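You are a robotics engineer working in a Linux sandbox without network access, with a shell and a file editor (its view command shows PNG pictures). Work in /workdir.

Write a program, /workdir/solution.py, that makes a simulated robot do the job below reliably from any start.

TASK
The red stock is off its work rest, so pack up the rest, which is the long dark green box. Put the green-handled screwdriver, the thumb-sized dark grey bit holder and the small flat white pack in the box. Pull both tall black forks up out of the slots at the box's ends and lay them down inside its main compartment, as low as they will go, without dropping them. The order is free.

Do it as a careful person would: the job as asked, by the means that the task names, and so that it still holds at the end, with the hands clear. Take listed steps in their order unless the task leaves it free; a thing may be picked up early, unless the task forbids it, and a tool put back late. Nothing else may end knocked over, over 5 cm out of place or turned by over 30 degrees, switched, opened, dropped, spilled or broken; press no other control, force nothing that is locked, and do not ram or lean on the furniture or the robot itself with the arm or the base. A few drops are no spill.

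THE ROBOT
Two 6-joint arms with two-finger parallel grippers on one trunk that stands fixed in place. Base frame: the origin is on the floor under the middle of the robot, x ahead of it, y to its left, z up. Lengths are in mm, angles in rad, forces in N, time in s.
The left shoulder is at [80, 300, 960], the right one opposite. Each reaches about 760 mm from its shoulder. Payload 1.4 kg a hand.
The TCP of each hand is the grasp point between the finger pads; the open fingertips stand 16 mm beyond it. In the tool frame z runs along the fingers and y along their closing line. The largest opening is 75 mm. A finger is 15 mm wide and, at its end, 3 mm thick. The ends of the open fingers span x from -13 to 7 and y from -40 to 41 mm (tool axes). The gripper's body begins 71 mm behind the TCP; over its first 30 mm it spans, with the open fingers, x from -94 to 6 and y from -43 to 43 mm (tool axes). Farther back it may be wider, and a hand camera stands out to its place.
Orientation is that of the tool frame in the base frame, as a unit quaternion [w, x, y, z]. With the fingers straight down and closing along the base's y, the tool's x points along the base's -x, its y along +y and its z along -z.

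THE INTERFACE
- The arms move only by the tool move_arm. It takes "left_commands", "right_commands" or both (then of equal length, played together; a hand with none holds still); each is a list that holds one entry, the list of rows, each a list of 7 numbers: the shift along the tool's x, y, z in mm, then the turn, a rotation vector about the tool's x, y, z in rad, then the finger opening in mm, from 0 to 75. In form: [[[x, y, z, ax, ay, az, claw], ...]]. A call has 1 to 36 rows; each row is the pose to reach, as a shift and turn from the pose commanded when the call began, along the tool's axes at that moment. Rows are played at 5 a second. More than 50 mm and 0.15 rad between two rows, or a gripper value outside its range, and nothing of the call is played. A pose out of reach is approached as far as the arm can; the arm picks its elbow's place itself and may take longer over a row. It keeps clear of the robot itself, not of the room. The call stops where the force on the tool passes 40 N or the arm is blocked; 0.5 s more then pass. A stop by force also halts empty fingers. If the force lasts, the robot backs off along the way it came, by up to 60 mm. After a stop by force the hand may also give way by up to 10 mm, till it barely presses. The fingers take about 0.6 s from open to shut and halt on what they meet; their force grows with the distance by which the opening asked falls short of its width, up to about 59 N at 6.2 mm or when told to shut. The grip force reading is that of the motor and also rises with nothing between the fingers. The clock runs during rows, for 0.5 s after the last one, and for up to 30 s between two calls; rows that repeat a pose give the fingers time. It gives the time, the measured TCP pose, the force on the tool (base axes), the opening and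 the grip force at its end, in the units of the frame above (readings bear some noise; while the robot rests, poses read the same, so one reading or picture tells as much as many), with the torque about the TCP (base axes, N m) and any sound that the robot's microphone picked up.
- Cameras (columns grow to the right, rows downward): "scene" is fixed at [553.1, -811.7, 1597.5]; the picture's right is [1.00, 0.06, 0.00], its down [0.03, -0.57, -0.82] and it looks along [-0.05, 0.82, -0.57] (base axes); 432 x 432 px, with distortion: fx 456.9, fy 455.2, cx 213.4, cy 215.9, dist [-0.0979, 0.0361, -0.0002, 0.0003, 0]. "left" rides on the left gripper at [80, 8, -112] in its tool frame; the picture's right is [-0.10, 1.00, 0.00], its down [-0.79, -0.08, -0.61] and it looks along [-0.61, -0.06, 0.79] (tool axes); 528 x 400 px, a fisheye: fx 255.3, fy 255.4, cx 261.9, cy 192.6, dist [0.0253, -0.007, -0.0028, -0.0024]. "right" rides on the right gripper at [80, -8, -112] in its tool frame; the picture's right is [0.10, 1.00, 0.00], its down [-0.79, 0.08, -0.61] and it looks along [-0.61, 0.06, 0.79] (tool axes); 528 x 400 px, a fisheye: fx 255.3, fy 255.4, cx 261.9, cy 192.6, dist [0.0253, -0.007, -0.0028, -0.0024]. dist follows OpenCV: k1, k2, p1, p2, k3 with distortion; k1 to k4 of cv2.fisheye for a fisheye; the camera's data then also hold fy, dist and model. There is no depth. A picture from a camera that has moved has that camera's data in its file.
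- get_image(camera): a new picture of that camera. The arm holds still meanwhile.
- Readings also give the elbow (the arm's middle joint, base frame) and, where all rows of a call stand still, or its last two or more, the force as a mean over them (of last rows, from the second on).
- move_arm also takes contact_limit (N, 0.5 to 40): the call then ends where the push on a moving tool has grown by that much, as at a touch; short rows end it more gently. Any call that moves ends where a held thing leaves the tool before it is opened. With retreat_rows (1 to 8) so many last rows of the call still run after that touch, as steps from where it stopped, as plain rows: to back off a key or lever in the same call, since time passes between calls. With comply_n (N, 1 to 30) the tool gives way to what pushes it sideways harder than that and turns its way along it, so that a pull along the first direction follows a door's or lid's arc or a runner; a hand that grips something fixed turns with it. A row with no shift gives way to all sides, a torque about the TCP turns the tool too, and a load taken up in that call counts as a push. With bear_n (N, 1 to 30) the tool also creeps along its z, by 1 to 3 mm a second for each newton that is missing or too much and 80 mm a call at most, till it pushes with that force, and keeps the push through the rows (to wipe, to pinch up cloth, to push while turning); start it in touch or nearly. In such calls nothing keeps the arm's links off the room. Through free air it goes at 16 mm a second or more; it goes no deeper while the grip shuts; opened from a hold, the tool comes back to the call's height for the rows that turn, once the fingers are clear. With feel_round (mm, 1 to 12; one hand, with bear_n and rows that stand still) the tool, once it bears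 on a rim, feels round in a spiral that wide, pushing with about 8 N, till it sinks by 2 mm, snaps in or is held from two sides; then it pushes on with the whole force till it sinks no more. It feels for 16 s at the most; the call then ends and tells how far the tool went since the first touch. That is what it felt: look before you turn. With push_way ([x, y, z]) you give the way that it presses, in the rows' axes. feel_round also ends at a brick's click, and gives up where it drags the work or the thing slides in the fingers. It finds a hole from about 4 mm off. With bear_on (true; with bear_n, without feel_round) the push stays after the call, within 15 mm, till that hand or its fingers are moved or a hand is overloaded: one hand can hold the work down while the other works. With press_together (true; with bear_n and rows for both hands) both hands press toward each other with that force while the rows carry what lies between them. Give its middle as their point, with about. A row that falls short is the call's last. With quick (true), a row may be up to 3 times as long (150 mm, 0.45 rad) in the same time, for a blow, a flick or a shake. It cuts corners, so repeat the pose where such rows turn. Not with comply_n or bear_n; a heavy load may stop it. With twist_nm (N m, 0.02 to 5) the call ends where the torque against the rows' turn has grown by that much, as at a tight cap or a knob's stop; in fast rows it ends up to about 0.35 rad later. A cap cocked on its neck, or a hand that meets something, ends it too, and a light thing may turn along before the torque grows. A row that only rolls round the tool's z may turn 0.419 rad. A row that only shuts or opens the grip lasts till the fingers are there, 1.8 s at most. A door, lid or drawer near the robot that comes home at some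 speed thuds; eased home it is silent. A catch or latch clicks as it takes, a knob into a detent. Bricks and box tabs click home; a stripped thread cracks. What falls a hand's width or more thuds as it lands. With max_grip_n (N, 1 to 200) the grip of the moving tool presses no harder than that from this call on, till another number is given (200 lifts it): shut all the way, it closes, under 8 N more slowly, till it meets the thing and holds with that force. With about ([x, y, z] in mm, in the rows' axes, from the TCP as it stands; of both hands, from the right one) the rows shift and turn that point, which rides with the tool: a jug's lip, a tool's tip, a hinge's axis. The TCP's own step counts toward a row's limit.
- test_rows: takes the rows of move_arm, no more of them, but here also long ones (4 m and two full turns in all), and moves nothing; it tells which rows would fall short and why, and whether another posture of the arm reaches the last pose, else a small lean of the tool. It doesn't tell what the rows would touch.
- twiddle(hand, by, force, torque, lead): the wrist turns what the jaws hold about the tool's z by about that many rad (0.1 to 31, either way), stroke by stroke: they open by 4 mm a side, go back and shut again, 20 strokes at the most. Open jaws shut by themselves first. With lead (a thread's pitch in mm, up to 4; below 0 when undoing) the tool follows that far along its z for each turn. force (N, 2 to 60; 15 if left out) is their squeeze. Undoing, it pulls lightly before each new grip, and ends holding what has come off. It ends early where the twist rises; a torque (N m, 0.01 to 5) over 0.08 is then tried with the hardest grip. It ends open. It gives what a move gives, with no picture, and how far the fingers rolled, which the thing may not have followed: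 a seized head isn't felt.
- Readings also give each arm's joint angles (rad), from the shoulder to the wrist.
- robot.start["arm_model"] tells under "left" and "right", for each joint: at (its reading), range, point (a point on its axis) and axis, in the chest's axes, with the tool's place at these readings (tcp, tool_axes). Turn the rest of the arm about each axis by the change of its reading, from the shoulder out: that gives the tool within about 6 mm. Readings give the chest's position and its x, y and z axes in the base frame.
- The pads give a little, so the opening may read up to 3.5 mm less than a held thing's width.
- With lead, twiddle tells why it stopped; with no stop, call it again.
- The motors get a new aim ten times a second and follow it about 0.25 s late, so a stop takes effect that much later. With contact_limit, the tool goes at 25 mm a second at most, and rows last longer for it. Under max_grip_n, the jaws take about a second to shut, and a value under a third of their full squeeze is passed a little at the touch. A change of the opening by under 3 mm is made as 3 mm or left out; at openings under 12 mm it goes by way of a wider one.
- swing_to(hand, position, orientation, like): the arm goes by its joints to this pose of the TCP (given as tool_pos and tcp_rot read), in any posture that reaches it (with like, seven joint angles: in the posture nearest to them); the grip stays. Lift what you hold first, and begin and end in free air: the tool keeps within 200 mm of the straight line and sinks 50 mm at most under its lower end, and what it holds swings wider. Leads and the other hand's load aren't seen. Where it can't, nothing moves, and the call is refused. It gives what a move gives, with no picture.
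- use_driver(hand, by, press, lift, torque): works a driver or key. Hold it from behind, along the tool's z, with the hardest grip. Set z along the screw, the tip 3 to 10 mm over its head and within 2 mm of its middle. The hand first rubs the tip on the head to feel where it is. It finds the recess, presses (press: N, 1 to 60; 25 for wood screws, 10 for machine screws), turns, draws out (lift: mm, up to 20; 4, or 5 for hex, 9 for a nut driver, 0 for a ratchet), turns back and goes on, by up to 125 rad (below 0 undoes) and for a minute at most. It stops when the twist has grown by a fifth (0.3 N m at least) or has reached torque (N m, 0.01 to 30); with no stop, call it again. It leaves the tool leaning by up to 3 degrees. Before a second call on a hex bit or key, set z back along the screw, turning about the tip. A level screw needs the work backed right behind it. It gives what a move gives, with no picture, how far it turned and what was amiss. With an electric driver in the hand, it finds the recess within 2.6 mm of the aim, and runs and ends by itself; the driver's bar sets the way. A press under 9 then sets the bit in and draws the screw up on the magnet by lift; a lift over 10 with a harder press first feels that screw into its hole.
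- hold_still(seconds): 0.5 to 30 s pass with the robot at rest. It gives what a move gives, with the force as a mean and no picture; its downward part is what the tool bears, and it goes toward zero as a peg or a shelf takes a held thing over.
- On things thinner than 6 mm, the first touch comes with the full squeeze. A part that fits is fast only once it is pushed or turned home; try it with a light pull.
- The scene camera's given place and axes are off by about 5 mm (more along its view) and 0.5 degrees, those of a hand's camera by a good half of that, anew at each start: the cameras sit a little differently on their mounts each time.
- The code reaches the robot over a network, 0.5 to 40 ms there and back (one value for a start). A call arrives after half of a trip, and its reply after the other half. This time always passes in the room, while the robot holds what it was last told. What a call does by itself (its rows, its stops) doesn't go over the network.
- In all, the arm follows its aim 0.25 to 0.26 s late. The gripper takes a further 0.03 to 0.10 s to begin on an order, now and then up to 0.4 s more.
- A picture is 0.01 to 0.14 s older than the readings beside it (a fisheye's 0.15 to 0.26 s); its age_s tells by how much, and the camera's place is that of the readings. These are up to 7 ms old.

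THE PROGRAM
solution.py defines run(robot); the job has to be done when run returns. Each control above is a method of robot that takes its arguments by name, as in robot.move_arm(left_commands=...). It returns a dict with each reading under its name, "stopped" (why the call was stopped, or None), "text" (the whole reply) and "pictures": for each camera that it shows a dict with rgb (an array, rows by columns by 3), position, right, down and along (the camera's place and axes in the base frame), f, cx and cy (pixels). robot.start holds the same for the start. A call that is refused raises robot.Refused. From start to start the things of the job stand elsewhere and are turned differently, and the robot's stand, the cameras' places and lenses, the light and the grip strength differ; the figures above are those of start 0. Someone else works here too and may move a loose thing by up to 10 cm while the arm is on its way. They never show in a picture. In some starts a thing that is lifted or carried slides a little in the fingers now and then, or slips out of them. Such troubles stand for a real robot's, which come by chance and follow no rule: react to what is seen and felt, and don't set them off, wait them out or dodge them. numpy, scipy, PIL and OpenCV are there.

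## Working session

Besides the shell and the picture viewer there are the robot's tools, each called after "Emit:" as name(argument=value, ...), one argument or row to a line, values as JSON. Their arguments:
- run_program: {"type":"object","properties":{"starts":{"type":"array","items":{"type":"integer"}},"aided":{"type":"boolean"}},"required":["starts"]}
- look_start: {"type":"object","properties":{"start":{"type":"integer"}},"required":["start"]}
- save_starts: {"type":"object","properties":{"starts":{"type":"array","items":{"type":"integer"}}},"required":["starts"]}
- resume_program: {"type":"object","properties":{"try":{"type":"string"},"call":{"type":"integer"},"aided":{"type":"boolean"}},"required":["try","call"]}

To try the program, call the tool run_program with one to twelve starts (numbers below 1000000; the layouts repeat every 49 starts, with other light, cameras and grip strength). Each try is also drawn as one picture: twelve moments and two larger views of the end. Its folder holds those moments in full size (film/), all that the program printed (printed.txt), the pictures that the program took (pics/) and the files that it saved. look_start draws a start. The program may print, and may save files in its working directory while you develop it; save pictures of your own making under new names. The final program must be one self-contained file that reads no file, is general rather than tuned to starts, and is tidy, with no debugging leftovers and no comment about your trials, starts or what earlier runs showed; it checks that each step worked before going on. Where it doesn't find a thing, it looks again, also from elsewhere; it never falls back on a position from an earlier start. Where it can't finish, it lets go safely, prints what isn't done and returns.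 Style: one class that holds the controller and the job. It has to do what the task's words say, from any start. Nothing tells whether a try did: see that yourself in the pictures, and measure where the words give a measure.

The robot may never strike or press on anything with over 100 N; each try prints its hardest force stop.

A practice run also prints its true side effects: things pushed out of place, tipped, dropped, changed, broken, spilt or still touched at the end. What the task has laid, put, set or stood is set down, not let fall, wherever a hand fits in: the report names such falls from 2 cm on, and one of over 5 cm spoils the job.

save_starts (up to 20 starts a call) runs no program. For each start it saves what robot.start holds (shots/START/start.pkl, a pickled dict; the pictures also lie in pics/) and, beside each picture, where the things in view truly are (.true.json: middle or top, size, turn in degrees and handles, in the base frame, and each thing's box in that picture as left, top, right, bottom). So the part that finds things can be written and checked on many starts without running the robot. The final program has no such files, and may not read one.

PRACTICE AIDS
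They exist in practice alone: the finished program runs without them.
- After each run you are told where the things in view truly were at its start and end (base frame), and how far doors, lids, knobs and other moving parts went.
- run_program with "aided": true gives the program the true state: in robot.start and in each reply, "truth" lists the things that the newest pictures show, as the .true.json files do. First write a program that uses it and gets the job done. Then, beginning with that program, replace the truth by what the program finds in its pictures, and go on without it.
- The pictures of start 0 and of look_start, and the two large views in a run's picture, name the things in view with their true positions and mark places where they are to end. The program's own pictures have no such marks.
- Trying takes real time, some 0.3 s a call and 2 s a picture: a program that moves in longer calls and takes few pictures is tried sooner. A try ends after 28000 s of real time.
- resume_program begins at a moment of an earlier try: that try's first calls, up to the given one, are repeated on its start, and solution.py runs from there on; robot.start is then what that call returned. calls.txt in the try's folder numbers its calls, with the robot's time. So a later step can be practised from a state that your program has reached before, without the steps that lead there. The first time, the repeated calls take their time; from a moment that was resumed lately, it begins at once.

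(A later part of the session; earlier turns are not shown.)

```bash
cd /workdir; cat src/edges.py src/ctrl.py
```

```text
def loft(rings, step, dark=True):
    """Samples of the edges of a solid through counter-clockwise rings, given from its bottom to its top.

    Each holds a point, the edge's direction and the normals of its two faces (turned inward on a pale thing)."""
    around, up = np.roll(rings, -1, 1) - rings, np.diff(rings, axis=0)
    sides = unit(np.cross(around[:-1], up)) * (1 if dark else -1)
    top = 0 * sides[:1] + [0, 0, 1 if dark else -1]
    faces = np.concatenate([-top, sides, top])
    edges = np.concatenate([np.stack([rings, around, faces[:-1], faces[1:]], 2),
                            np.stack([rings[:-1], up, sides, np.roll(sides, 1, 1)], 2)]).reshape(-1, 4, 3)
    counts = (np.linalg.norm(edges[:, 1], axis=1) / step + 0.7).astype(int)
    return np.array([(start + span * (k + 0.5) / count, unit(span), a, b)
                     for (start, span, a, b), count in zip(edges, counts) for k in range(count)])


def prism(outline, low, high, step=8.0, dark=True):
    return loft(np.array([[(x, y, z) for x, y in outline] for z in (low, high)], float), step, dark)


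def lathe(profile, sides=12):
    """The rings of a round thing, from its radius at some heights."""
    a = np.linspace(0, 2 * np.pi, sides, endpoint=False)
    return np.array([np.c_[r * np.cos(a), r * np.sin(a), z + 0 * a] for z, r in profile])


def moved(T, edges):
    return edges @ T[:3, :3].T + np.outer([1, 0, 0, 0], T[:3, 3])


def oblong(half_x, half_y, radius, steps=5):
    a = np.linspace(0, np.pi / 2, steps)
    quarter = np.c_[half_x - radius + radius * np.cos(a), half_y - radius + radius * np.sin(a)]
    return np.r_[quarter, quarter[::-1] * [-1, 1], -quarter, quarter[::-1] * [1, -1]]


def round_shape(profile, dark, stands=False, shown=None):
    """`lies` holds the attitudes in which a thing can rest on a top, each with the edges that show then."""
    edges = loft(lathe(profile[:shown]), 4 if dark else 6, dark)
    attitudes = [shift(z=-profile[0][0])] * stands + [shift(z=max(r for _, r in profile)) @ turn('y', np.pi / 2)]
    return {'edges': edges, 'lies': [(attitude, moved(attitude, edges)) for attitude in attitudes],
            'outer': lathe(along(profile, 14, False), 8).reshape(-1, 3),
            'dense': lathe(along(profile, 1.5, False), 90).reshape(-1, 3)}


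def flat_shape(outline, thickness, dark):
    """A plate that stands in the x-z plane."""
    grid = np.mgrid[-60:60:1.5, 0:240:1.5].reshape(2, -1).T
    inside = grid[[cv2.pointPolygonTest(np.float32(outline), point.tolist(), False) >= 0 for point in grid]]

    def faces(points):
        return np.concatenate([np.insert(points, 1, side * thickness / 2, 1) for side in (-1, 1)])

    return {'edges': moved(turn('x', np.pi / 2), prism(outline, -thickness / 2, thickness / 2, 8, dark)),
            'outer': faces(along(outline, 12)), 'dense': faces(inside), 'inner': faces(inside[(inside % 12 == 0).all(1)])}


def pack_shape():
    """The sides of the pack are as pale as the bench, so only its upper face counts as an outline."""
    grid = np.mgrid[-1:1:25j, -1:1:11j, -1:1:35j].reshape(3, -1).T * PACK
    coarse = np.mgrid[-1:1:4j, -1:1:2j, -1:1:5j].reshape(3, -1).T * PACK
    lies = []
    for attitude in (np.eye(4), turn('x', np.pi / 2), turn('y', np.pi / 2)):
        x, y, z = abs(attitude[:3, :3] @ PACK)
        lies.append((shift(z=z) @ attitude, prism([(x, y), (-x, y), (-x, -y), (x, -y)], 2 * z - 0.1, 2 * z, 4, False)))
    return {'outer': coarse, 'dense': grid, 'lies': lies}


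def box_edges():
    """The rim, but for the handles, and the three sides of the label that the rim leaves in sight."""
    rim = prism(oblong(134.3, 293, 52.6), 105.8, 111, 12)
    label = prism([(-33, -136.6), (29, -136.6), (29, 95), (-33, 95)], 0, 0.1, 6, dark=False)
    label = label[(label[:, 0, 0] < 25) & (label[:, 0, 2] > 0.09)]
    return np.r_[rim[abs(rim[:, 0, 0]) > 65], moved(shift(-122.5, 0, 55) @ turn('y', -1.816), label)]


BOX_EDGES = box_edges()
SHAPES = {name: flat_shape(half + [(-x, z) for x, z in half[-2::-1]], FORK_THICK, True) for name, half in FORKS.items()}
SHAPES.update({name: round_shape(profile, False) for name, profile in CANS.items()})
SHAPES.update({'screwdriver': round_shape(SCREWDRIVER, True, False, 7), 'bit holder': round_shape(BIT_HOLDER, True, True),
               'pack': pack_shape()})


def bounds(name, pose):
    """The block that encloses a thing: its middle's pose and its half sizes."""
    low, high = SHAPES[name]['outer'].min(0), SHAPES[name]['outer'].max(0)
    return pose @ shift(*(low + high) / 2), (high - low) / 2


def sample(image, pixels):
    """Values at pixels of any shape, 0 outside the picture."""
    flat = np.resize(pixels.astype(np.float32), (pixels[..., 0].size // 1000 + 1, 1000, 2))
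    values = cv2.remap(image, flat, None, cv2.INTER_LINEAR).reshape((-1,) + image.shape[2:])
    return values[:pixels[..., 0].size].reshape(pixels.shape[:-1] + image.shape[2:])


def hide(view, mask, points):
    """Clears the part of a mask that a convex thing covers."""
    if points[:, 2].min() > 0:
        cv2.fillConvexPoly(mask, cv2.convexHull(project(view, points).astype(np.int32)), 0)


def silhouette(view, T, edges):
    """Pixels of the edges, their outward directions and which of them outline the thing, at poses in the camera's frame."""
    point, way, a, b = (edges[:, k] @ np.swapaxes(T[..., :3, :3], -1, -2) for k in range(4))
    point = point + T[..., None, :3, 3]
    out = unit(np.cross(point, way))
    out *= np.sign((out * (a + b)).sum(-1, keepdims=True))
    pixels = project(view, point)
    seen = ((a * point).sum(-1) * (b * point).sum(-1) < 0) & (point[..., 2] > 20) & (sample(view['mask'], pixels) > 0)
    return pixels, unit(project(view, point + out) - pixels), seen


def contrast(view, T, edges, spans):
    """How much brighter it is some pixels outside the edges than inside, summed, for each pose."""
    pixels, out, seen = silhouette(view, T, edges)
    steps = [sample(view['grey'], pixels + span * out) - sample(view['grey'], pixels - span * out) for span in spans]
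    return (np.tanh(np.array(steps) / 60) * seen).sum((0, -1))


def find_edges(view, T, edges, reach):
    """The edges that show within `reach` pixels of where they are expected, their rays, and how many should show."""
    pixels, out, seen = silhouette(view, T, edges)
    pixels, out, edges = pixels[seen], out[seen], edges[seen]
    steps = np.arange(-reach, reach + 0.1, 0.5)
    rise = (sample(view['slope'], pixels[:, None] + steps[:, None] * out[:, None]) * out[:, None]).sum(-1)
    best = (rise * (1 - 0.5 * (steps / reach) ** 2)).argmax(1).clip(1, len(steps) - 2)
    a, b, c = np.take_along_axis(rise, best[:, None] + [-1, 0, 1], 1).T
    found = (b > 4) & (b >= a) & (b >= c)
    offset = steps[best] + 0.25 * (a - c) / np.minimum(a - 2 * b + c, -1e-6)
    return edges[found], unproject(view, (pixels + offset[:, None] * out)[found]), len(edges)


def edge_miss(T, edges, rays):
    """Angles by which rays miss their edges, each at its own pose in the camera's frame."""
    point, way = ((T[..., :3, :3] @ edges[:, k, :, None])[..., 0] for k in range(2))
    return (unit(np.cross(point + T[..., :3, 3], way)) * rays).sum(-1)


def least_squares(residuals, x, spread, scales):
    """Robust Gauss-Newton steps; `spread` is how far each parameter is likely to be from zero."""
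    for scale in scales:
        r = residuals(x)
        J = np.stack([(residuals(x + step / 1000) - r) * 1000 for step in np.diag(spread)], 1)
        weighted = J.T / (scale ** 2 + r ** 2)
        x = x - spread * np.linalg.solve(weighted @ J + np.eye(len(x)), weighted @ r + x / spread)
    return x


def features(view):
    """Descriptors and rays of the picture's distinct points."""
    grey, mask = (cv2.resize(view[name].astype(np.uint8), None, fx=2, fy=2, interpolation=cv2.INTER_CUBIC)
                  for name in ('grey', 'mask'))
    points, descriptors = cv2.SIFT_create(2000, contrastThreshold=0.015).detectAndCompute(grey, mask)
    pixels = np.array([point.pt for point in points]) / 2 - 0.375
    return np.sqrt(descriptors / descriptors.sum(1, keepdims=True)), unproject(view, pixels)


def match(a, b):
    """Pairs of rays that see the same points in two pictures."""
    likeness = a[0] @ b[0].T
    i, j = np.arange(len(likeness)), likeness.argmax(1)
    best, mutual = likeness[i, j], likeness.argmax(0)[j] == i
    likeness[i, j] = 0
    clear = mutual & (1 - best < 0.64 * (1 - likeness.max(1)))
    rays = np.stack([a[1][clear], b[1][j[clear]]], 1)
    if len(rays) > 15:
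        _, agree = cv2.findEssentialMat(*(rays[:, k, :2] / rays[:, k, 2:] for k in (0, 1)),
                                        np.eye(3), cv2.RANSAC, 0.99, 0.005, 200)
        if agree is not None and agree.sum() > 15:
            return np.random.default_rng(0).permutation(rays[agree[:, 0] > 0])[:50]
    return rays[:0]


def ray_miss(eyes, rays):
    """Angles by which pairs of rays miss each other."""
    rays = (eyes[..., :3, :3] @ rays[..., None])[..., 0]
    normals = np.cross((eyes[:, 0, :3, 3] - eyes[:, 1, :3, 3])[:, None], rays)
    return (normals[:, 0] * rays[:, 1]).sum(-1) / np.sqrt((normals ** 2).sum((1, 2)) + 1)


# Likely errors: of the joint readings and of a camera on its mount, and the joints' play from move to move.
ERROR = np.r_[np.array([1.5, 1.5, 1.5, 3, 3, 4]) * DEG, 2.5, 2.5, 3.5, 0.005, 0.005, 0.005]
CAMERAS = {'left': ERROR, 'right': ERROR, 'scene': 2 * ERROR}
PLAY = np.array([0.15, 0.1, 0.1, 0.15, 0.15, 0.15]) * DEG
FRICTION = np.array([0.15, 0.45, 0.28, 0.25, 0.22, 0.27]) * DEG
GRAZE = 7.5  # bench and floor count as this much lower, since a fingertip may graze them
STIFFNESS = np.array([80, 80, 80, 10, 10, 10]) * 1000.0


def sag(q):
    """How far the shoulder gives beyond its reading under the arm's weight."""
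    reach = UPPER * np.sin(q[..., 1]) + FORE * np.sin(q[..., 1] + q[..., 2] - BEND)
    return (reach[..., None] - 300) * [0, 0.0015 * DEG, 0, 0, 0, 0]


class Trouble(Exception):
    """A step did not work."""


class Packer:
    """Calibrates the arms on what the hands see, then packs the rest."""

    def __init__(self, robot):
        self.robot, self.state = robot, robot.start
        self.error = {camera: np.zeros(12) for camera in CAMERAS}
        self.lag = {hand: np.zeros(6) for hand in SIDE}  # how far friction makes each joint trail its command
        self.lead = {hand: np.zeros(6) for hand in SIDE}  # how far each is commanded ahead to bear the load
        self.opening = {hand: 75.0 for hand in SIDE}
        self.held = {}  # by hand: the name of what it holds and the tool's pose in that thing's frame
        self.box = self.site = np.eye(4)  # where the box is, and where it was at first
        self.standing = dict(SLOTS)  # the forks still in their slots, in the box frame
        self.blocks = {}  # other obstacles by name: pose and half sizes
        self.lying = {}  # the small things that were seen on the bench
        self.packed = {}  # the things that lie in the box, in its frame
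        self.sweeps = -1
        self.map_box()

    def note(self, *a): pass
    def peek(self, *a): pass

    # Moving

    def call(self, name, **arguments):
        reply = getattr(self.robot, name)(**arguments)
        if 'time' in reply:
            self.state = reply
        return reply

    def reading(self, hand):
        return np.array(self.state[hand + '_joint angles'])[JOINTS]

    def joints(self, hand):
        q = self.reading(hand)
        return q + sag(q) + self.error[hand][:6]

    def pose(self, hand):
        return fk(SIDE[hand], self.joints(hand))

    def width(self, hand):
        return self.state[hand + '_grip_width']

    def load(self, hand):
        """Points of the held thing in the tool frame."""
        if hand not in self.held:
            return np.zeros((0, 3))
        name, grasp = self.held[hand]
        return apply(inv(grasp), SHAPES[name]['outer'])

    def droop(self, hand, q):
        """How far the joints give under the weight of a held fork."""
        name, grasp = self.held.get(hand, (None, None))
        if name not in FORKS:
            return 0 * q
        middle = apply(inv(grasp), [[0, 0, FORK_MIDDLE]])
        up, down = (apply(fk(SIDE[hand], q[:, None] + step * np.eye(6)), middle)[..., 0, 2] for step in (0.005, -0.005))
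        return FORK_WEIGHT * 100 * (up - down) / STIFFNESS

    def play(self, hand, path, opening=None, pace=30.0):
        """Follows true tool poses at `pace` mm a row, easing in and out. Tells whether it ran to the end."""
        side = SIDE[hand]
        path = np.concatenate([self.pose(hand)[None], path])
        steps = to_twist(inv(path[:-1]) @ path[1:])
        lengths = np.maximum(np.linalg.norm(steps[:, :3], axis=1), 300 * np.linalg.norm(steps[:, 3:], axis=1))
        marks = np.r_[0, np.cumsum(lengths + 1e-6)]
        count = int(np.ceil(1.4 * marks[-1] / pace))
        t = np.minimum(np.arange(count + 2) / count, 1)
        t -= 0.3 * np.sin(2 * np.pi * t) / (2 * np.pi)
        at = np.minimum(np.interp(t * marks[-1], marks, np.arange(len(marks))), len(steps) - 1e-9)
        q = ik(side, path[at.astype(int)] @ from_twist(steps[at.astype(int)] * (at % 1)[:, None]))
        if self.slack(hand, q).min() < min(self.slack(hand, q[0]), 0) - 8:
            raise Trouble(f'the {hand} arm does not reach that far')
        leads = self.droop(hand, q)
        leads += (1 - t[:, None]) * (self.lead[hand] - leads[0])
        q = q - sag(q) - self.error[hand][:6]
        lags = [self.lag[hand]]
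        for step in np.diff(q, axis=0):
            lags.append(np.clip(lags[-1] + step, -FRICTION, FRICTION))
        poses = fk(side, q + lags + leads)
        openings = self.opening[hand] + t * (0 if opening is None else opening - self.opening[hand])
        for part in np.array_split(np.arange(1, len(t)), (len(t) + 34) // 36):
            rows = np.c_[to_twist(inv(poses[part[0] - 1]) @ poses[part]), openings[part].clip(0, 75)]
            reply = self.call('move_arm', **{hand + '_commands': [rows.tolist()]})
            last = part[-1]
            self.lag[hand] = np.clip(q[last] + lags[last] - self.reading(hand), -FRICTION, FRICTION)
            self.lead[hand], self.opening[hand] = leads[last], openings[last]
            if reply['stopped'] or 'out of reach' in reply['text']:
                return False
        return True

    def miss(self, hand, target):
        """How far the tool is from a pose; a degree counts as a millimetre."""
        return np.linalg.norm(to_twist(inv(self.pose(hand)) @ target) / [1, 1, 1, DEG, DEG, DEG])

    def follow(self, hand, path, opening=None, pace=8.0, give_up=14.0):
        """Goes through poses one by one, each from where the soft joints have got to, unless it is held back."""
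        openings = np.linspace(self.opening[hand], self.opening[hand] if opening is None else opening, len(path) + 1)
        for T, opening in zip(path, openings[1:]):
            self.play(hand, T[None], opening, pace)
            self.check_hold(hand)
            if self.miss(hand, T) > give_up:
                return False
        return True

    def settle(self, hand, target, within=2.5):
        for _ in range(3):
            if self.miss(hand, target) > within:
                self.play(hand, between(self.pose(hand), target, 4)[2:3], pace=8)
        return self.miss(hand, target)

    def grip(self, hand, opening, **limits):
        self.opening[hand] = opening
        self.call('move_arm', **{hand + '_commands': [[[0.0] * 6 + [float(opening)]] * 3]}, **limits)
        return self.width(hand)

    def go(self, hand, target, room=20.0, pace=40.0):
        """Goes round all obstacles to a pose in free air."""
        for _ in range(3):
            way = self.route(hand, self.joints(hand), ik(SIDE[hand], target), room)
            if way is None:
                self.withdraw(hand)
                continue
            arrived = self.play(hand, fk(SIDE[hand], way), pace=pace)
            self.check_hold(hand)
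            if arrived:
                return
        raise Trouble(f'the {hand} arm does not get through')

    def check_hold(self, hand):
        if hand in self.held and self.width(hand) < 4:
            del self.held[hand]
            raise Trouble('it slipped out of the fingers')

    def park(self, hand):
        if abs(self.joints(hand) - PARKED).max() > 0.2:
            self.go(hand, fk(SIDE[hand], PARKED))

    # Keeping clear

    def map_box(self):
        self.ground = height_map(self.packed)
        self.field = distance_field(self.ground - GRAZE * (self.ground == FLOOR))

    def distance(self, points, skip=()):
        """How far points are from the bench and from all obstacles but those named."""
        d = np.minimum(field_distance(self.field, apply(inv(self.box), points)), points[..., 2] - self.box[2, 3] + GRAZE)
        forks = {name: bounds(name, self.box @ pose) for name, pose in self.standing.items()}
        for name, block in {**forks, **self.blocks}.items():
            if name not in skip:
                d = np.minimum(d, block_distance(*block, points))
        return d

    def balls(self, hand, q):
        """Middles of the balls that cover the arm, the wrist and the camera."""
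        frames = np.stack(links(SIDE[hand], q), -3)[..., BALLS[:, 0].astype(int), :, :]
        return apply(frames, BALLS[:, None, 1:4])[..., 0, :]

    def slack(self, hand, q):
        """Degrees that the tightest joint has left; an almost straight elbow counts as its limit."""
        q = q - self.error[hand][:6]
        left = np.minimum(q - RANGE[:, 0], RANGE[:, 1] - q)
        return np.minimum(left.min(-1), q[..., 2] - BEND - 14 * DEG) / DEG

    def room(self, hand, T, opening, load=None, skip=()):
        """Clearance of the arm, and of its load, at tool poses, and the slack of its joints."""
        q = ik(SIDE[hand], T)
        points = np.concatenate(hand_parts(opening) + ([] if load is None else [load]), -2)
        d = np.concatenate([self.distance(apply(T, points), skip), self.distance(self.balls(hand, q), skip) - BALLS[:, 4]], -1)
        return d.min(-1) + np.minimum(d, 0).sum(-1), self.slack(hand, q)

    def way_out(self, hand, start, opening, least=5):
        """Tool poses from a tight place into free air; each step is chosen for the room that lies ahead."""
        path, load, ahead = [start], self.load(hand), np.array([0.5, 1, 2, 3])[:, None, None]

        def steps(X):
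            return np.concatenate([12 * unit(X[..., :3]), X[..., 3:]], -1)

        def score(X):
            clear, slack = self.room(hand, path[-1] @ from_twist(ahead * steps(X)), opening, load, ['strip'])
            up_and_back = unit(X[:, :3]) @ (path[-1][2, :3] - [0, 0, 1])
            return ((np.minimum(slack - 5, 0) - 10 * np.exp(-clear / 10)).sum(0) + 2 * up_and_back
                    - 10 * np.linalg.norm(X[:, 3:], axis=1))

        def free(T):
            lowest = apply(inv(self.box) @ T, np.r_[[[0, 0, 16]], load])[:, 2].min()
            return self.room(hand, T, opening, load)[0] > 22 and (lowest > RIM or len(path) > 10)

        while len(path) <= least or not free(path[-1]):
            if len(path) > 25:
                raise Trouble(f'there is no free way for the {hand} hand')
            limit = np.repeat([1, 0.06], 3)
            path.append(path[-1] @ from_twist(steps(search(score, -limit, limit, 48, 7)[0])))

    def route(self, hand, start, goal, room):
        """Joint angles along a short way that keeps clear of the things and of the robot itself, or None."""
        others = self.balls(OTHER[hand], self.joints(OTHER[hand]))
        own, load = BALLS[:, 0] < 2, self.load(hand)
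        opening = self.width(hand)

        def clearance(q):
            T, balls = fk(SIDE[hand], q), self.balls(hand, q)
            outer = np.concatenate([apply(T, np.r_[PALM[::6], [[0, 0, 16]], load[::3]]), balls[:, BALLS[:, 0] == 3]], 1)
            to_own = np.linalg.norm(outer[:, :, None] - balls[:, None, own], axis=-1) - BALLS[own, 4]
            to_other = np.linalg.norm(outer[:, :, None] - others, axis=-1) - BALLS[:, 4] - 40
            return np.min([self.room(hand, T, opening, load)[0], to_own.min((1, 2)), to_other.min((1, 2)),
                           outer[..., 0].min(1) - 120], 0)

        def length(a, b):
            return np.linalg.norm((b - a) * [450, 450, 400, 250, 200, 120], axis=-1)

        ends = clearance(np.array([start, goal])) - 2

        def leg(a, b):
            q = np.linspace(a, b, int(length(a, b) / 12) + 2)
            need = np.minimum(room, np.minimum(ends[0] + 0.15 * length(q, start), ends[1] + 0.15 * length(q, goal)))
            free = all((clearance(q[k]) >= need[k]).all() for k in (slice(None, None, 5), slice(None)))
            return q[1:] if free else None

        direct = leg(start, goal)
        if direct is not None:
            return direct
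        rng = np.random.default_rng(0)
        vias = start + rng.random((1500, 1)) * (goal - start)
        vias += rng.random((1500, 1)) * rng.normal([0, -0.5, 0, 0, 0, 0], [0.4, 0.4, 0.5, 0.5, 0.3, 0.5], (1500, 6))
        vias = vias[self.slack(hand, vias) > 4]
        vias = vias[clearance(vias) > room]
        reached = [[], []]
        for via in vias[np.argsort(length(start, vias) + length(vias, goal))][:300]:
            out, back = leg(start, via), leg(via, goal)
            if out is not None and back is not None:
                return np.r_[out, back]
            reached = [known + [via] * (way is not None) for known, way in zip(reached, (out, back))]
        for a, b in itertools.product(reached[0][::3][:12], reached[1][::3][:12]):
            if leg(a, b) is not None:
                return np.r_[leg(start, a), leg(a, b), leg(b, goal)]
        return None
```

```bash
cd /workdir; cat src/see.py src/hands.py
```

```text
    # Seeing

    def look(self, camera):
        """A new picture with all that is needed to measure in it."""
        if camera in SIDE:
            self.call('hold_still', seconds=0.7)
        view = dict(self.call('get_image', camera=camera)['pictures'][camera], camera=camera, q=np.zeros(6))
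        view['mount'] = shift(*view['position'])
        view['mount'][:3, :3] = Rotation.from_matrix(np.c_[view['right'], view['down'], view['along']]).as_matrix()
        if camera in SIDE:
            view['q'] = self.reading(camera)
            view['mount'] = inv(fk(SIDE[camera], view['q'])) @ view['mount']
        view['grey'] = 255 * (view['rgb'].mean(2).astype(np.float32) / 255) ** 0.65
        smooth = cv2.GaussianBlur(view['grey'], (0, 0), 0.7)
        view['slope'] = np.dstack([cv2.Sobel(smooth, -1, 1, 0), cv2.Sobel(smooth, -1, 0, 1)]) / 8
        view['mask'] = self.unhidden(view)
        return view

    def eyes(self, views, error=None, play=0.0):
        """The true poses of the cameras that took the pictures."""
        errors = np.array([(error or self.error)[view['camera']] for view in views])
        side, q = np.array([SIDE.get(view['camera'], 0) for view in views]), np.array([view['q'] for view in views])
        tools = np.where(side[:, None, None], fk(side, q + sag(q) + errors[:, :6] + play), np.eye(4))
        return tools @ np.array([view['mount'] for view in views]) @ from_twist(errors[:, 6:])

    def unhidden(self, view):
        """The part of a picture that lies within the lens's circle and shows no part of the robot."""
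        mask = np.zeros(view['grey'].shape, np.uint8)
        cv2.circle(mask, (int(view['cx']), int(view['cy'])), 288, 1, -1)
        to_eye = inv(self.eyes([view])[0])
        for hand in SIDE:
            for part in hand_parts(self.width(hand)):
                hide(view, mask, apply(to_eye @ self.pose(hand), part))
            for middle, radius in zip(apply(to_eye, self.balls(hand, self.joints(hand))), BALLS[:, 4]):
                if middle[2] > 2 * radius:
                    size = 1.2 * view['f'] * radius / np.linalg.norm(middle)
                    cv2.circle(mask, project(view, middle).astype(int).tolist(), int(size), 0, -1)
        return cv2.erode(mask, np.ones((11, 11)), borderValue=0)

    def fit(self, views, pose, edges, freedom, reaches=(6, 3, 2), matches=None):
        """A thing's pose refined on its edges, and the share of them that show.

        With rays matched between the pictures, the errors of arms and cameras are fitted as well."""
        known = np.concatenate(list(self.error.values()))
        spread = np.r_[np.array(freedom) + 1e-6, np.tile(PLAY, len(views)), np.concatenate(list(CAMERAS.values()))]
        spread = spread[:None if matches else -len(known)]

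        def unpack(x):
            error = dict(zip(CAMERAS, (x[-len(known):] if matches else known).reshape(-1, 12)))
            return pose @ from_twist(x[:6]), self.eyes(views, error, x[6:6 + 6 * len(views)].reshape(-1, 6)), error

        def residuals(x):
            T, eyes, _ = unpack(x)
            misses = [0.5 * edge_miss((inv(eyes) @ T)[owners], *found)] if len(owners) else []
            return 255 * np.concatenate(misses + ([ray_miss(eyes[matches[0]], matches[1])] if matches else [[]]))

        x, owners, expected = np.zeros(len(spread)), [], 1
        if matches:
            x = least_squares(residuals, x, spread, (16, 8, 4, 2, 1))
        for reach in reaches:
            T, eyes, _ = unpack(x)
            seen = [find_edges(view, inv(eye) @ T, edges, reach) for view, eye in zip(views, eyes)]
            owners = np.repeat(np.arange(len(views)), [len(rays) for _, rays, _ in seen])
            found = [np.concatenate([each[k] for each in seen]) for k in (0, 1)]
            expected = sum(each[2] for each in seen)
            if len(owners) < 10:
                return pose, 0.0
            x = least_squares(residuals, x, spread, (reach / 3, reach / 4))
        T, _, self.error = unpack(x)
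        return T, (abs(residuals(x)[:len(owners)]) < 0.6).sum() / expected

    def hunt(self, views, pose, edges, reach, spans=(1.5, 4), size=240):
        """The pose within `reach` of the given one whose outline stands out best."""
        to_eyes = inv(self.eyes(views))

        def score(twists):
            poses = pose @ from_twist(twists)
            return sum(contrast(view, T @ poses, edges, spans) for view, T in zip(views, to_eyes))

        return pose @ from_twist(search(score, -np.array(reach), reach, size)[0])

    def rest_edges(self):
        forks = np.concatenate([BOX_EDGES[:0]] + [moved(T, SHAPES[name]['edges']) for name, T in self.standing.items()])
        return np.r_[BOX_EDGES, forks[forks[:, 0, 2] > RIM + 5]]

    def find_box(self):
        """Finds the box roughly, anywhere on the bench ahead, from the scene camera."""
        views, edges = [self.look('scene')], self.rest_edges()
        self.box = self.hunt(views, shift(620, 0, BENCH), edges[::4], (200, 350, 0, 0, 0, 0.4), (3, 8), 1000)
        self.box = self.hunt(views, self.box, edges[::2], (60, 60, 0, 0, 0, 0.2), size=600)
        self.box, share = self.fit(views, self.box, edges, (10, 10, 0, 0, 0, 0.03), (4, 2))
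        self.note('box', share, to_twist(self.box))
        if share < 0.2:
            raise Trouble('the box is not to be seen')

    def check_box(self, views):
        """Makes sure that the box is where it was; if it is not, finds it again."""
        views, edges = views + [self.look('scene')], self.rest_edges()
        box, share = self.fit(views, self.box, edges, (5, 5, 0, 0, 0, 0.01))
        self.note('check box', share, to_twist(inv(self.box) @ box))
        if share < 0.3:
            other = self.hunt(views, self.box, edges[::3], (120, 120, 0, 0, 0, 0.5), (2, 6), 600)
            other, better = self.fit(views, other, edges, (5, 5, 0, 0, 0, 0.02))
            box = other if better > share + 0.1 else box
        if np.linalg.norm(apply(box - self.box, [[0, -250, 0], [0, 250, 0]]), axis=1).max() > 6:
            self.box = box
            raise Trouble('the box has moved')

    def vantage(self, hand, eye, target, room=35.0):
        """Brings a hand's camera close to `eye`, with `target` in the clear; both are in the box frame."""
        def score(q):
            T = fk(SIDE[hand], q)
            camera = inv(self.box) @ T @ shift(80, 0, -112)
            aim = unit(apply(inv(camera), [target])[:, 0]) @ unit(np.array([-0.25, 0, 1]))
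            clear, slack = self.room(hand, T, 75.0)
            return (-np.linalg.norm(camera[:, :3, 3] - eye, axis=1) - 900 * (1 - aim)
                    + 10 * np.minimum(clear - room, 0) + 30 * np.minimum(slack - 6, 0))

        q, _ = search(score, *(np.array([[-50, -30, 35, -80, 15, -112], [70, 80, 150, 80, 165, 112]]) * DEG))
        self.go(hand, fk(SIDE[hand], q), room)
        return self.look(hand)

    def calibrate(self):
        """Shows each hand's camera the room in unlike postures and fits the errors of arms and cameras."""
        views, points, pairs, rays = [], [], [], []

        def add(view):
            views.append(view)
            points.append(features(view))
            for i, other in enumerate(points[:-1]):
                rays.extend(match(other, points[-1]))
                pairs.extend([(i, len(points) - 1)] * (len(rays) - len(pairs)))

        def fit(views, reaches):
            return self.fit(views, self.box, self.rest_edges(), (20, 20, 2, 0, 0, 0.05), reaches,
                            (np.array(pairs), np.array(rays)))

        for hand, side in SIDE.items():
            for posture in POSTURES:
                self.go(hand, fk(side, posture), 45)
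                add(self.look(hand))
            fit(views, ())
            self.box = self.hunt(views, self.box, self.rest_edges()[::3], (50, 50, 0, 0, 0, 0.05))
            for y in (20, 130):
                add(self.vantage(hand, (-180, side * y, 290), (0, side * (100 - 2 * y), 20), 45))
            self.park(hand)
        self.box, share = fit(views, (8, 5, 3, 2))
        self.note('cal', share, to_twist(self.box), {k: np.r_[e[:6] / DEG, e[6:9]] for k, e in self.error.items()})
        if share < 0.25:
            raise Trouble('the hands do not see the box well')
        scene, edges = self.look('scene'), self.rest_edges()
        seen = self.hunt([scene], self.box, edges[::2], (50, 50, 0, 0, 0, 0.06))
        seen, _ = self.fit([scene], seen, edges, (10, 10, 6, 0.01, 0.01, 0.03), (4, 3, 2))
        self.error['scene'][6:] = to_twist(inv(scene['mount']) @ self.box @ inv(seen) @ self.eyes([scene])[0])
        return views

    def find_cans(self, views):
        """Finds the cans in the box, the clearer one first, and hides it from the search for the other."""
        views = [dict(view, mask=view['mask'].copy()) for view in views]
        missing = set(CANS)
        while missing:
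            found = {}
            for name in missing:
                lying, edges = SHAPES[name]['lies'][0]
                pose = self.hunt(views, self.box @ shift(z=FLOOR), edges[::3], (80, 200, 0, 0, 0, np.pi), (2, 6), 600)
                ends = [self.hunt(views, pose @ turn('z', yaw), edges[::2], (25, 4, 0, 0, 0, 0.05), size=64) for yaw in (0, np.pi)]
                pose, share = max((self.fit(views, T, edges, (3, 3, 0.5, 0, 0, 0.05), (4, 2)) for T in ends), key=lambda fit: fit[1])
                found[name] = share, pose @ lying
            name = max(found, key=lambda name: found[name][0])
            share, pose = found[name]
            if share < 0.15:
                break
            missing.remove(name)
            self.packed[name] = inv(self.box) @ pose
            for view, eye in zip(views, self.eyes(views)):
                hide(view, view['mask'], apply(inv(eye) @ pose, 1.15 * SHAPES[name]['outer']))
        self.note('cans', {k: (T[:3, 3], np.arctan2(T[1, 2], T[0, 2]) / DEG) for k, T in self.packed.items()})
        self.map_box()

    def spots(self, views, dark, height):
        """Places on the strip, best first, where the pictures agree on something small, dark or pale, at a height."""
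        points, total, count = apply(inv(self.box) @ self.site, np.insert(STRIP, 2, height, -1)), 0, 0.5
        for view, eye in zip(views, inv(self.box) @ self.eyes(views)):
            size = int(45 * view['f'] / eye[2, 3])
            blobs = cv2.morphologyEx(cv2.GaussianBlur(view['grey'], (0, 0), 0.8),
                                     cv2.MORPH_BLACKHAT if dark else cv2.MORPH_TOPHAT, np.ones((size, size)))
            local = apply(inv(eye), points)
            pixels = project(view, local)
            seen = sample(view['mask'], pixels) * (local[..., 2] > 0)
            for level, margin in ((height, -12), (RIM, 4)):
                x, y, _ = np.moveaxis(points + (eye[:3, 3] - points) * (level - height) / (eye[2, 3] - height), -1, 0)
                seen *= rounded(x, y, 134, 293, 50) > margin
            total, count = total + seen * np.tanh(sample(blobs, pixels) / (100 if dark else 40)), count + seen
        score = ndimage.gaussian_filter(total / count, 1.5)
        peaks = (score == ndimage.maximum_filter(score, 13)) & (score > 0.2)
        return self.site @ shift(*STRIP[peaks][np.argsort(-score[peaks])].T)

    def find_item(self, name, views):
        """A small thing's pose on the strip, however it lies, or None."""
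        found = [(0.4, None)]
        others = [block for thing, block in self.blocks.items() if thing in ITEMS]
        for attitude, edges in SHAPES[name]['lies']:
            spots = self.spots(views, name != 'pack', attitude[2, 3] * (2 if name == 'pack' else 1))
            reach = 0.5 * np.ptp(edges[:, 0, :2], axis=0).max()
            for spot in [T for T in spots if all(block_distance(*block, T[:3, 3]) > 8 for block in others)][:4]:
                pose = self.hunt(views, spot, edges[::2], (reach, reach, 0, 0, 0, np.pi), size=int(64 + 4 * reach))
                pose, share = self.fit(views, pose, edges, (3, 3, 1, 0, 0, 0.1), (4, 2))
                self.note('candidate', name, round(share, 2), (inv(self.box) @ spot)[:2, 3], to_twist(inv(self.box) @ pose) * [1, 1, 1, 57.3, 57.3, 57.3], attitude[:3, 2])
                found.append((share, pose @ attitude))
        return max(found, key=lambda each: each[0])[1]

    def find_items(self, wanted):
        """Looks along the strip with both hands, from other places each time, for the small things not yet packed."""
        self.sweeps += 1
        views, offset = [], (0, 50, -50, 25)[self.sweeps % 4]
        for hand, stations in (('right', (-290, -150)), ('left', (-10, 130))):
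            self.park(OTHER[hand])
            for y in stations:
                eye, target = apply(inv(self.box) @ self.site, [(-280, y + offset, 270), (-220, y + offset, 0)])
                views.append(self.vantage(hand, eye, target))
        self.park('left')
        views.append(self.look('scene'))
        for name in ITEMS:
            self.lying.pop(name, None)
            self.blocks.pop(name, None)
        for name in ITEMS:
            pose = None if name in self.packed else self.find_item(name, views)
            if pose is not None:
                self.lying[name], self.blocks[name] = pose, bounds(name, pose)
        if wanted not in self.lying:
            raise Trouble('it is not to be seen on the bench')

    def refind_item(self, name, views):
        """Where a small thing shows from close by; it may seem a little off in any direction."""
        attitude, edges = max(SHAPES[name]['lies'], key=lambda lie: lie[0][2, :3] @ self.lying[name][2, :3])
        before = self.lying[name] @ inv(attitude)
        spin = 0.1 * (name == 'pack' or attitude[2, 2] < 0.5)
        pose = self.hunt(views, before, edges, (8, 8, 0, 0, 0, spin), size=64)
        pose, share = self.fit(views, pose, edges, (3, 3, 1, 0, 0, spin), (4, 2))
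        self.note('refind', name, share, to_twist(inv(before) @ pose) * [1, 1, 1, 57.3, 57.3, 57.3])
        if share < 0.3:
            raise Trouble('it is no longer where it was')
        sight = unit(pose[:3, 3] - self.eyes(views)[0, :3, 3])
        return shift(*sight * (sight @ (before - pose)[:3, 3])) @ pose @ attitude

    # Taking and putting

    def holder(self, name):
        return next((hand for hand, (thing, _) in self.held.items() if thing == name), None)

    def approach(self, hand, target, opening):
        """Goes to where the way into a tight place begins, and gives that way."""
        way = self.way_out(hand, target, opening)[::-1]
        self.go(hand, way[0])
        return way

    def withdraw(self, hand, least=4):
        self.follow(hand, self.way_out(hand, self.pose(hand), self.width(hand), least)[1:], give_up=40)

    def take(self, hand, name, pose, grasp, opening, locate):
        """Closes a hand on a thing, after a last look at it from close by."""
        self.grip(hand, opening)
        way = self.approach(hand, pose @ grasp, opening)
        seen = locate([self.look(hand)])
        way = seen @ inv(pose) @ way
        if np.linalg.norm((way[-1] - pose @ grasp)[:3, 3]) > 12:
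            raise Trouble('it is no longer where it was')
        if not self.follow(hand, way[1:]) or self.settle(hand, way[-1]) > 7:
            raise Trouble('the hand does not get to it')
        width = self.grip(hand, 0, max_grip_n=200 if name in FORKS else 30)
        if not -6 < width - np.ptp(SHAPES[name]['outer'] @ grasp[:3, 1]) < 3:
            self.grip(hand, opening)
            raise Trouble('the fingers did not close on it')
        self.held[hand] = name, grasp

    def lower(self, hand, target, within):
        """Brings a held thing down into the box, once it is seen that the box is still there."""
        way = self.approach(hand, target, self.width(hand))
        self.check_box([self.look(hand)])
        self.follow(hand, way[1:])
        miss = self.settle(hand, way[-1])
        self.check_hold(hand)
        self.note('lowered', miss)
        if miss > within:
            raise Trouble('something is in the way in the box')
```

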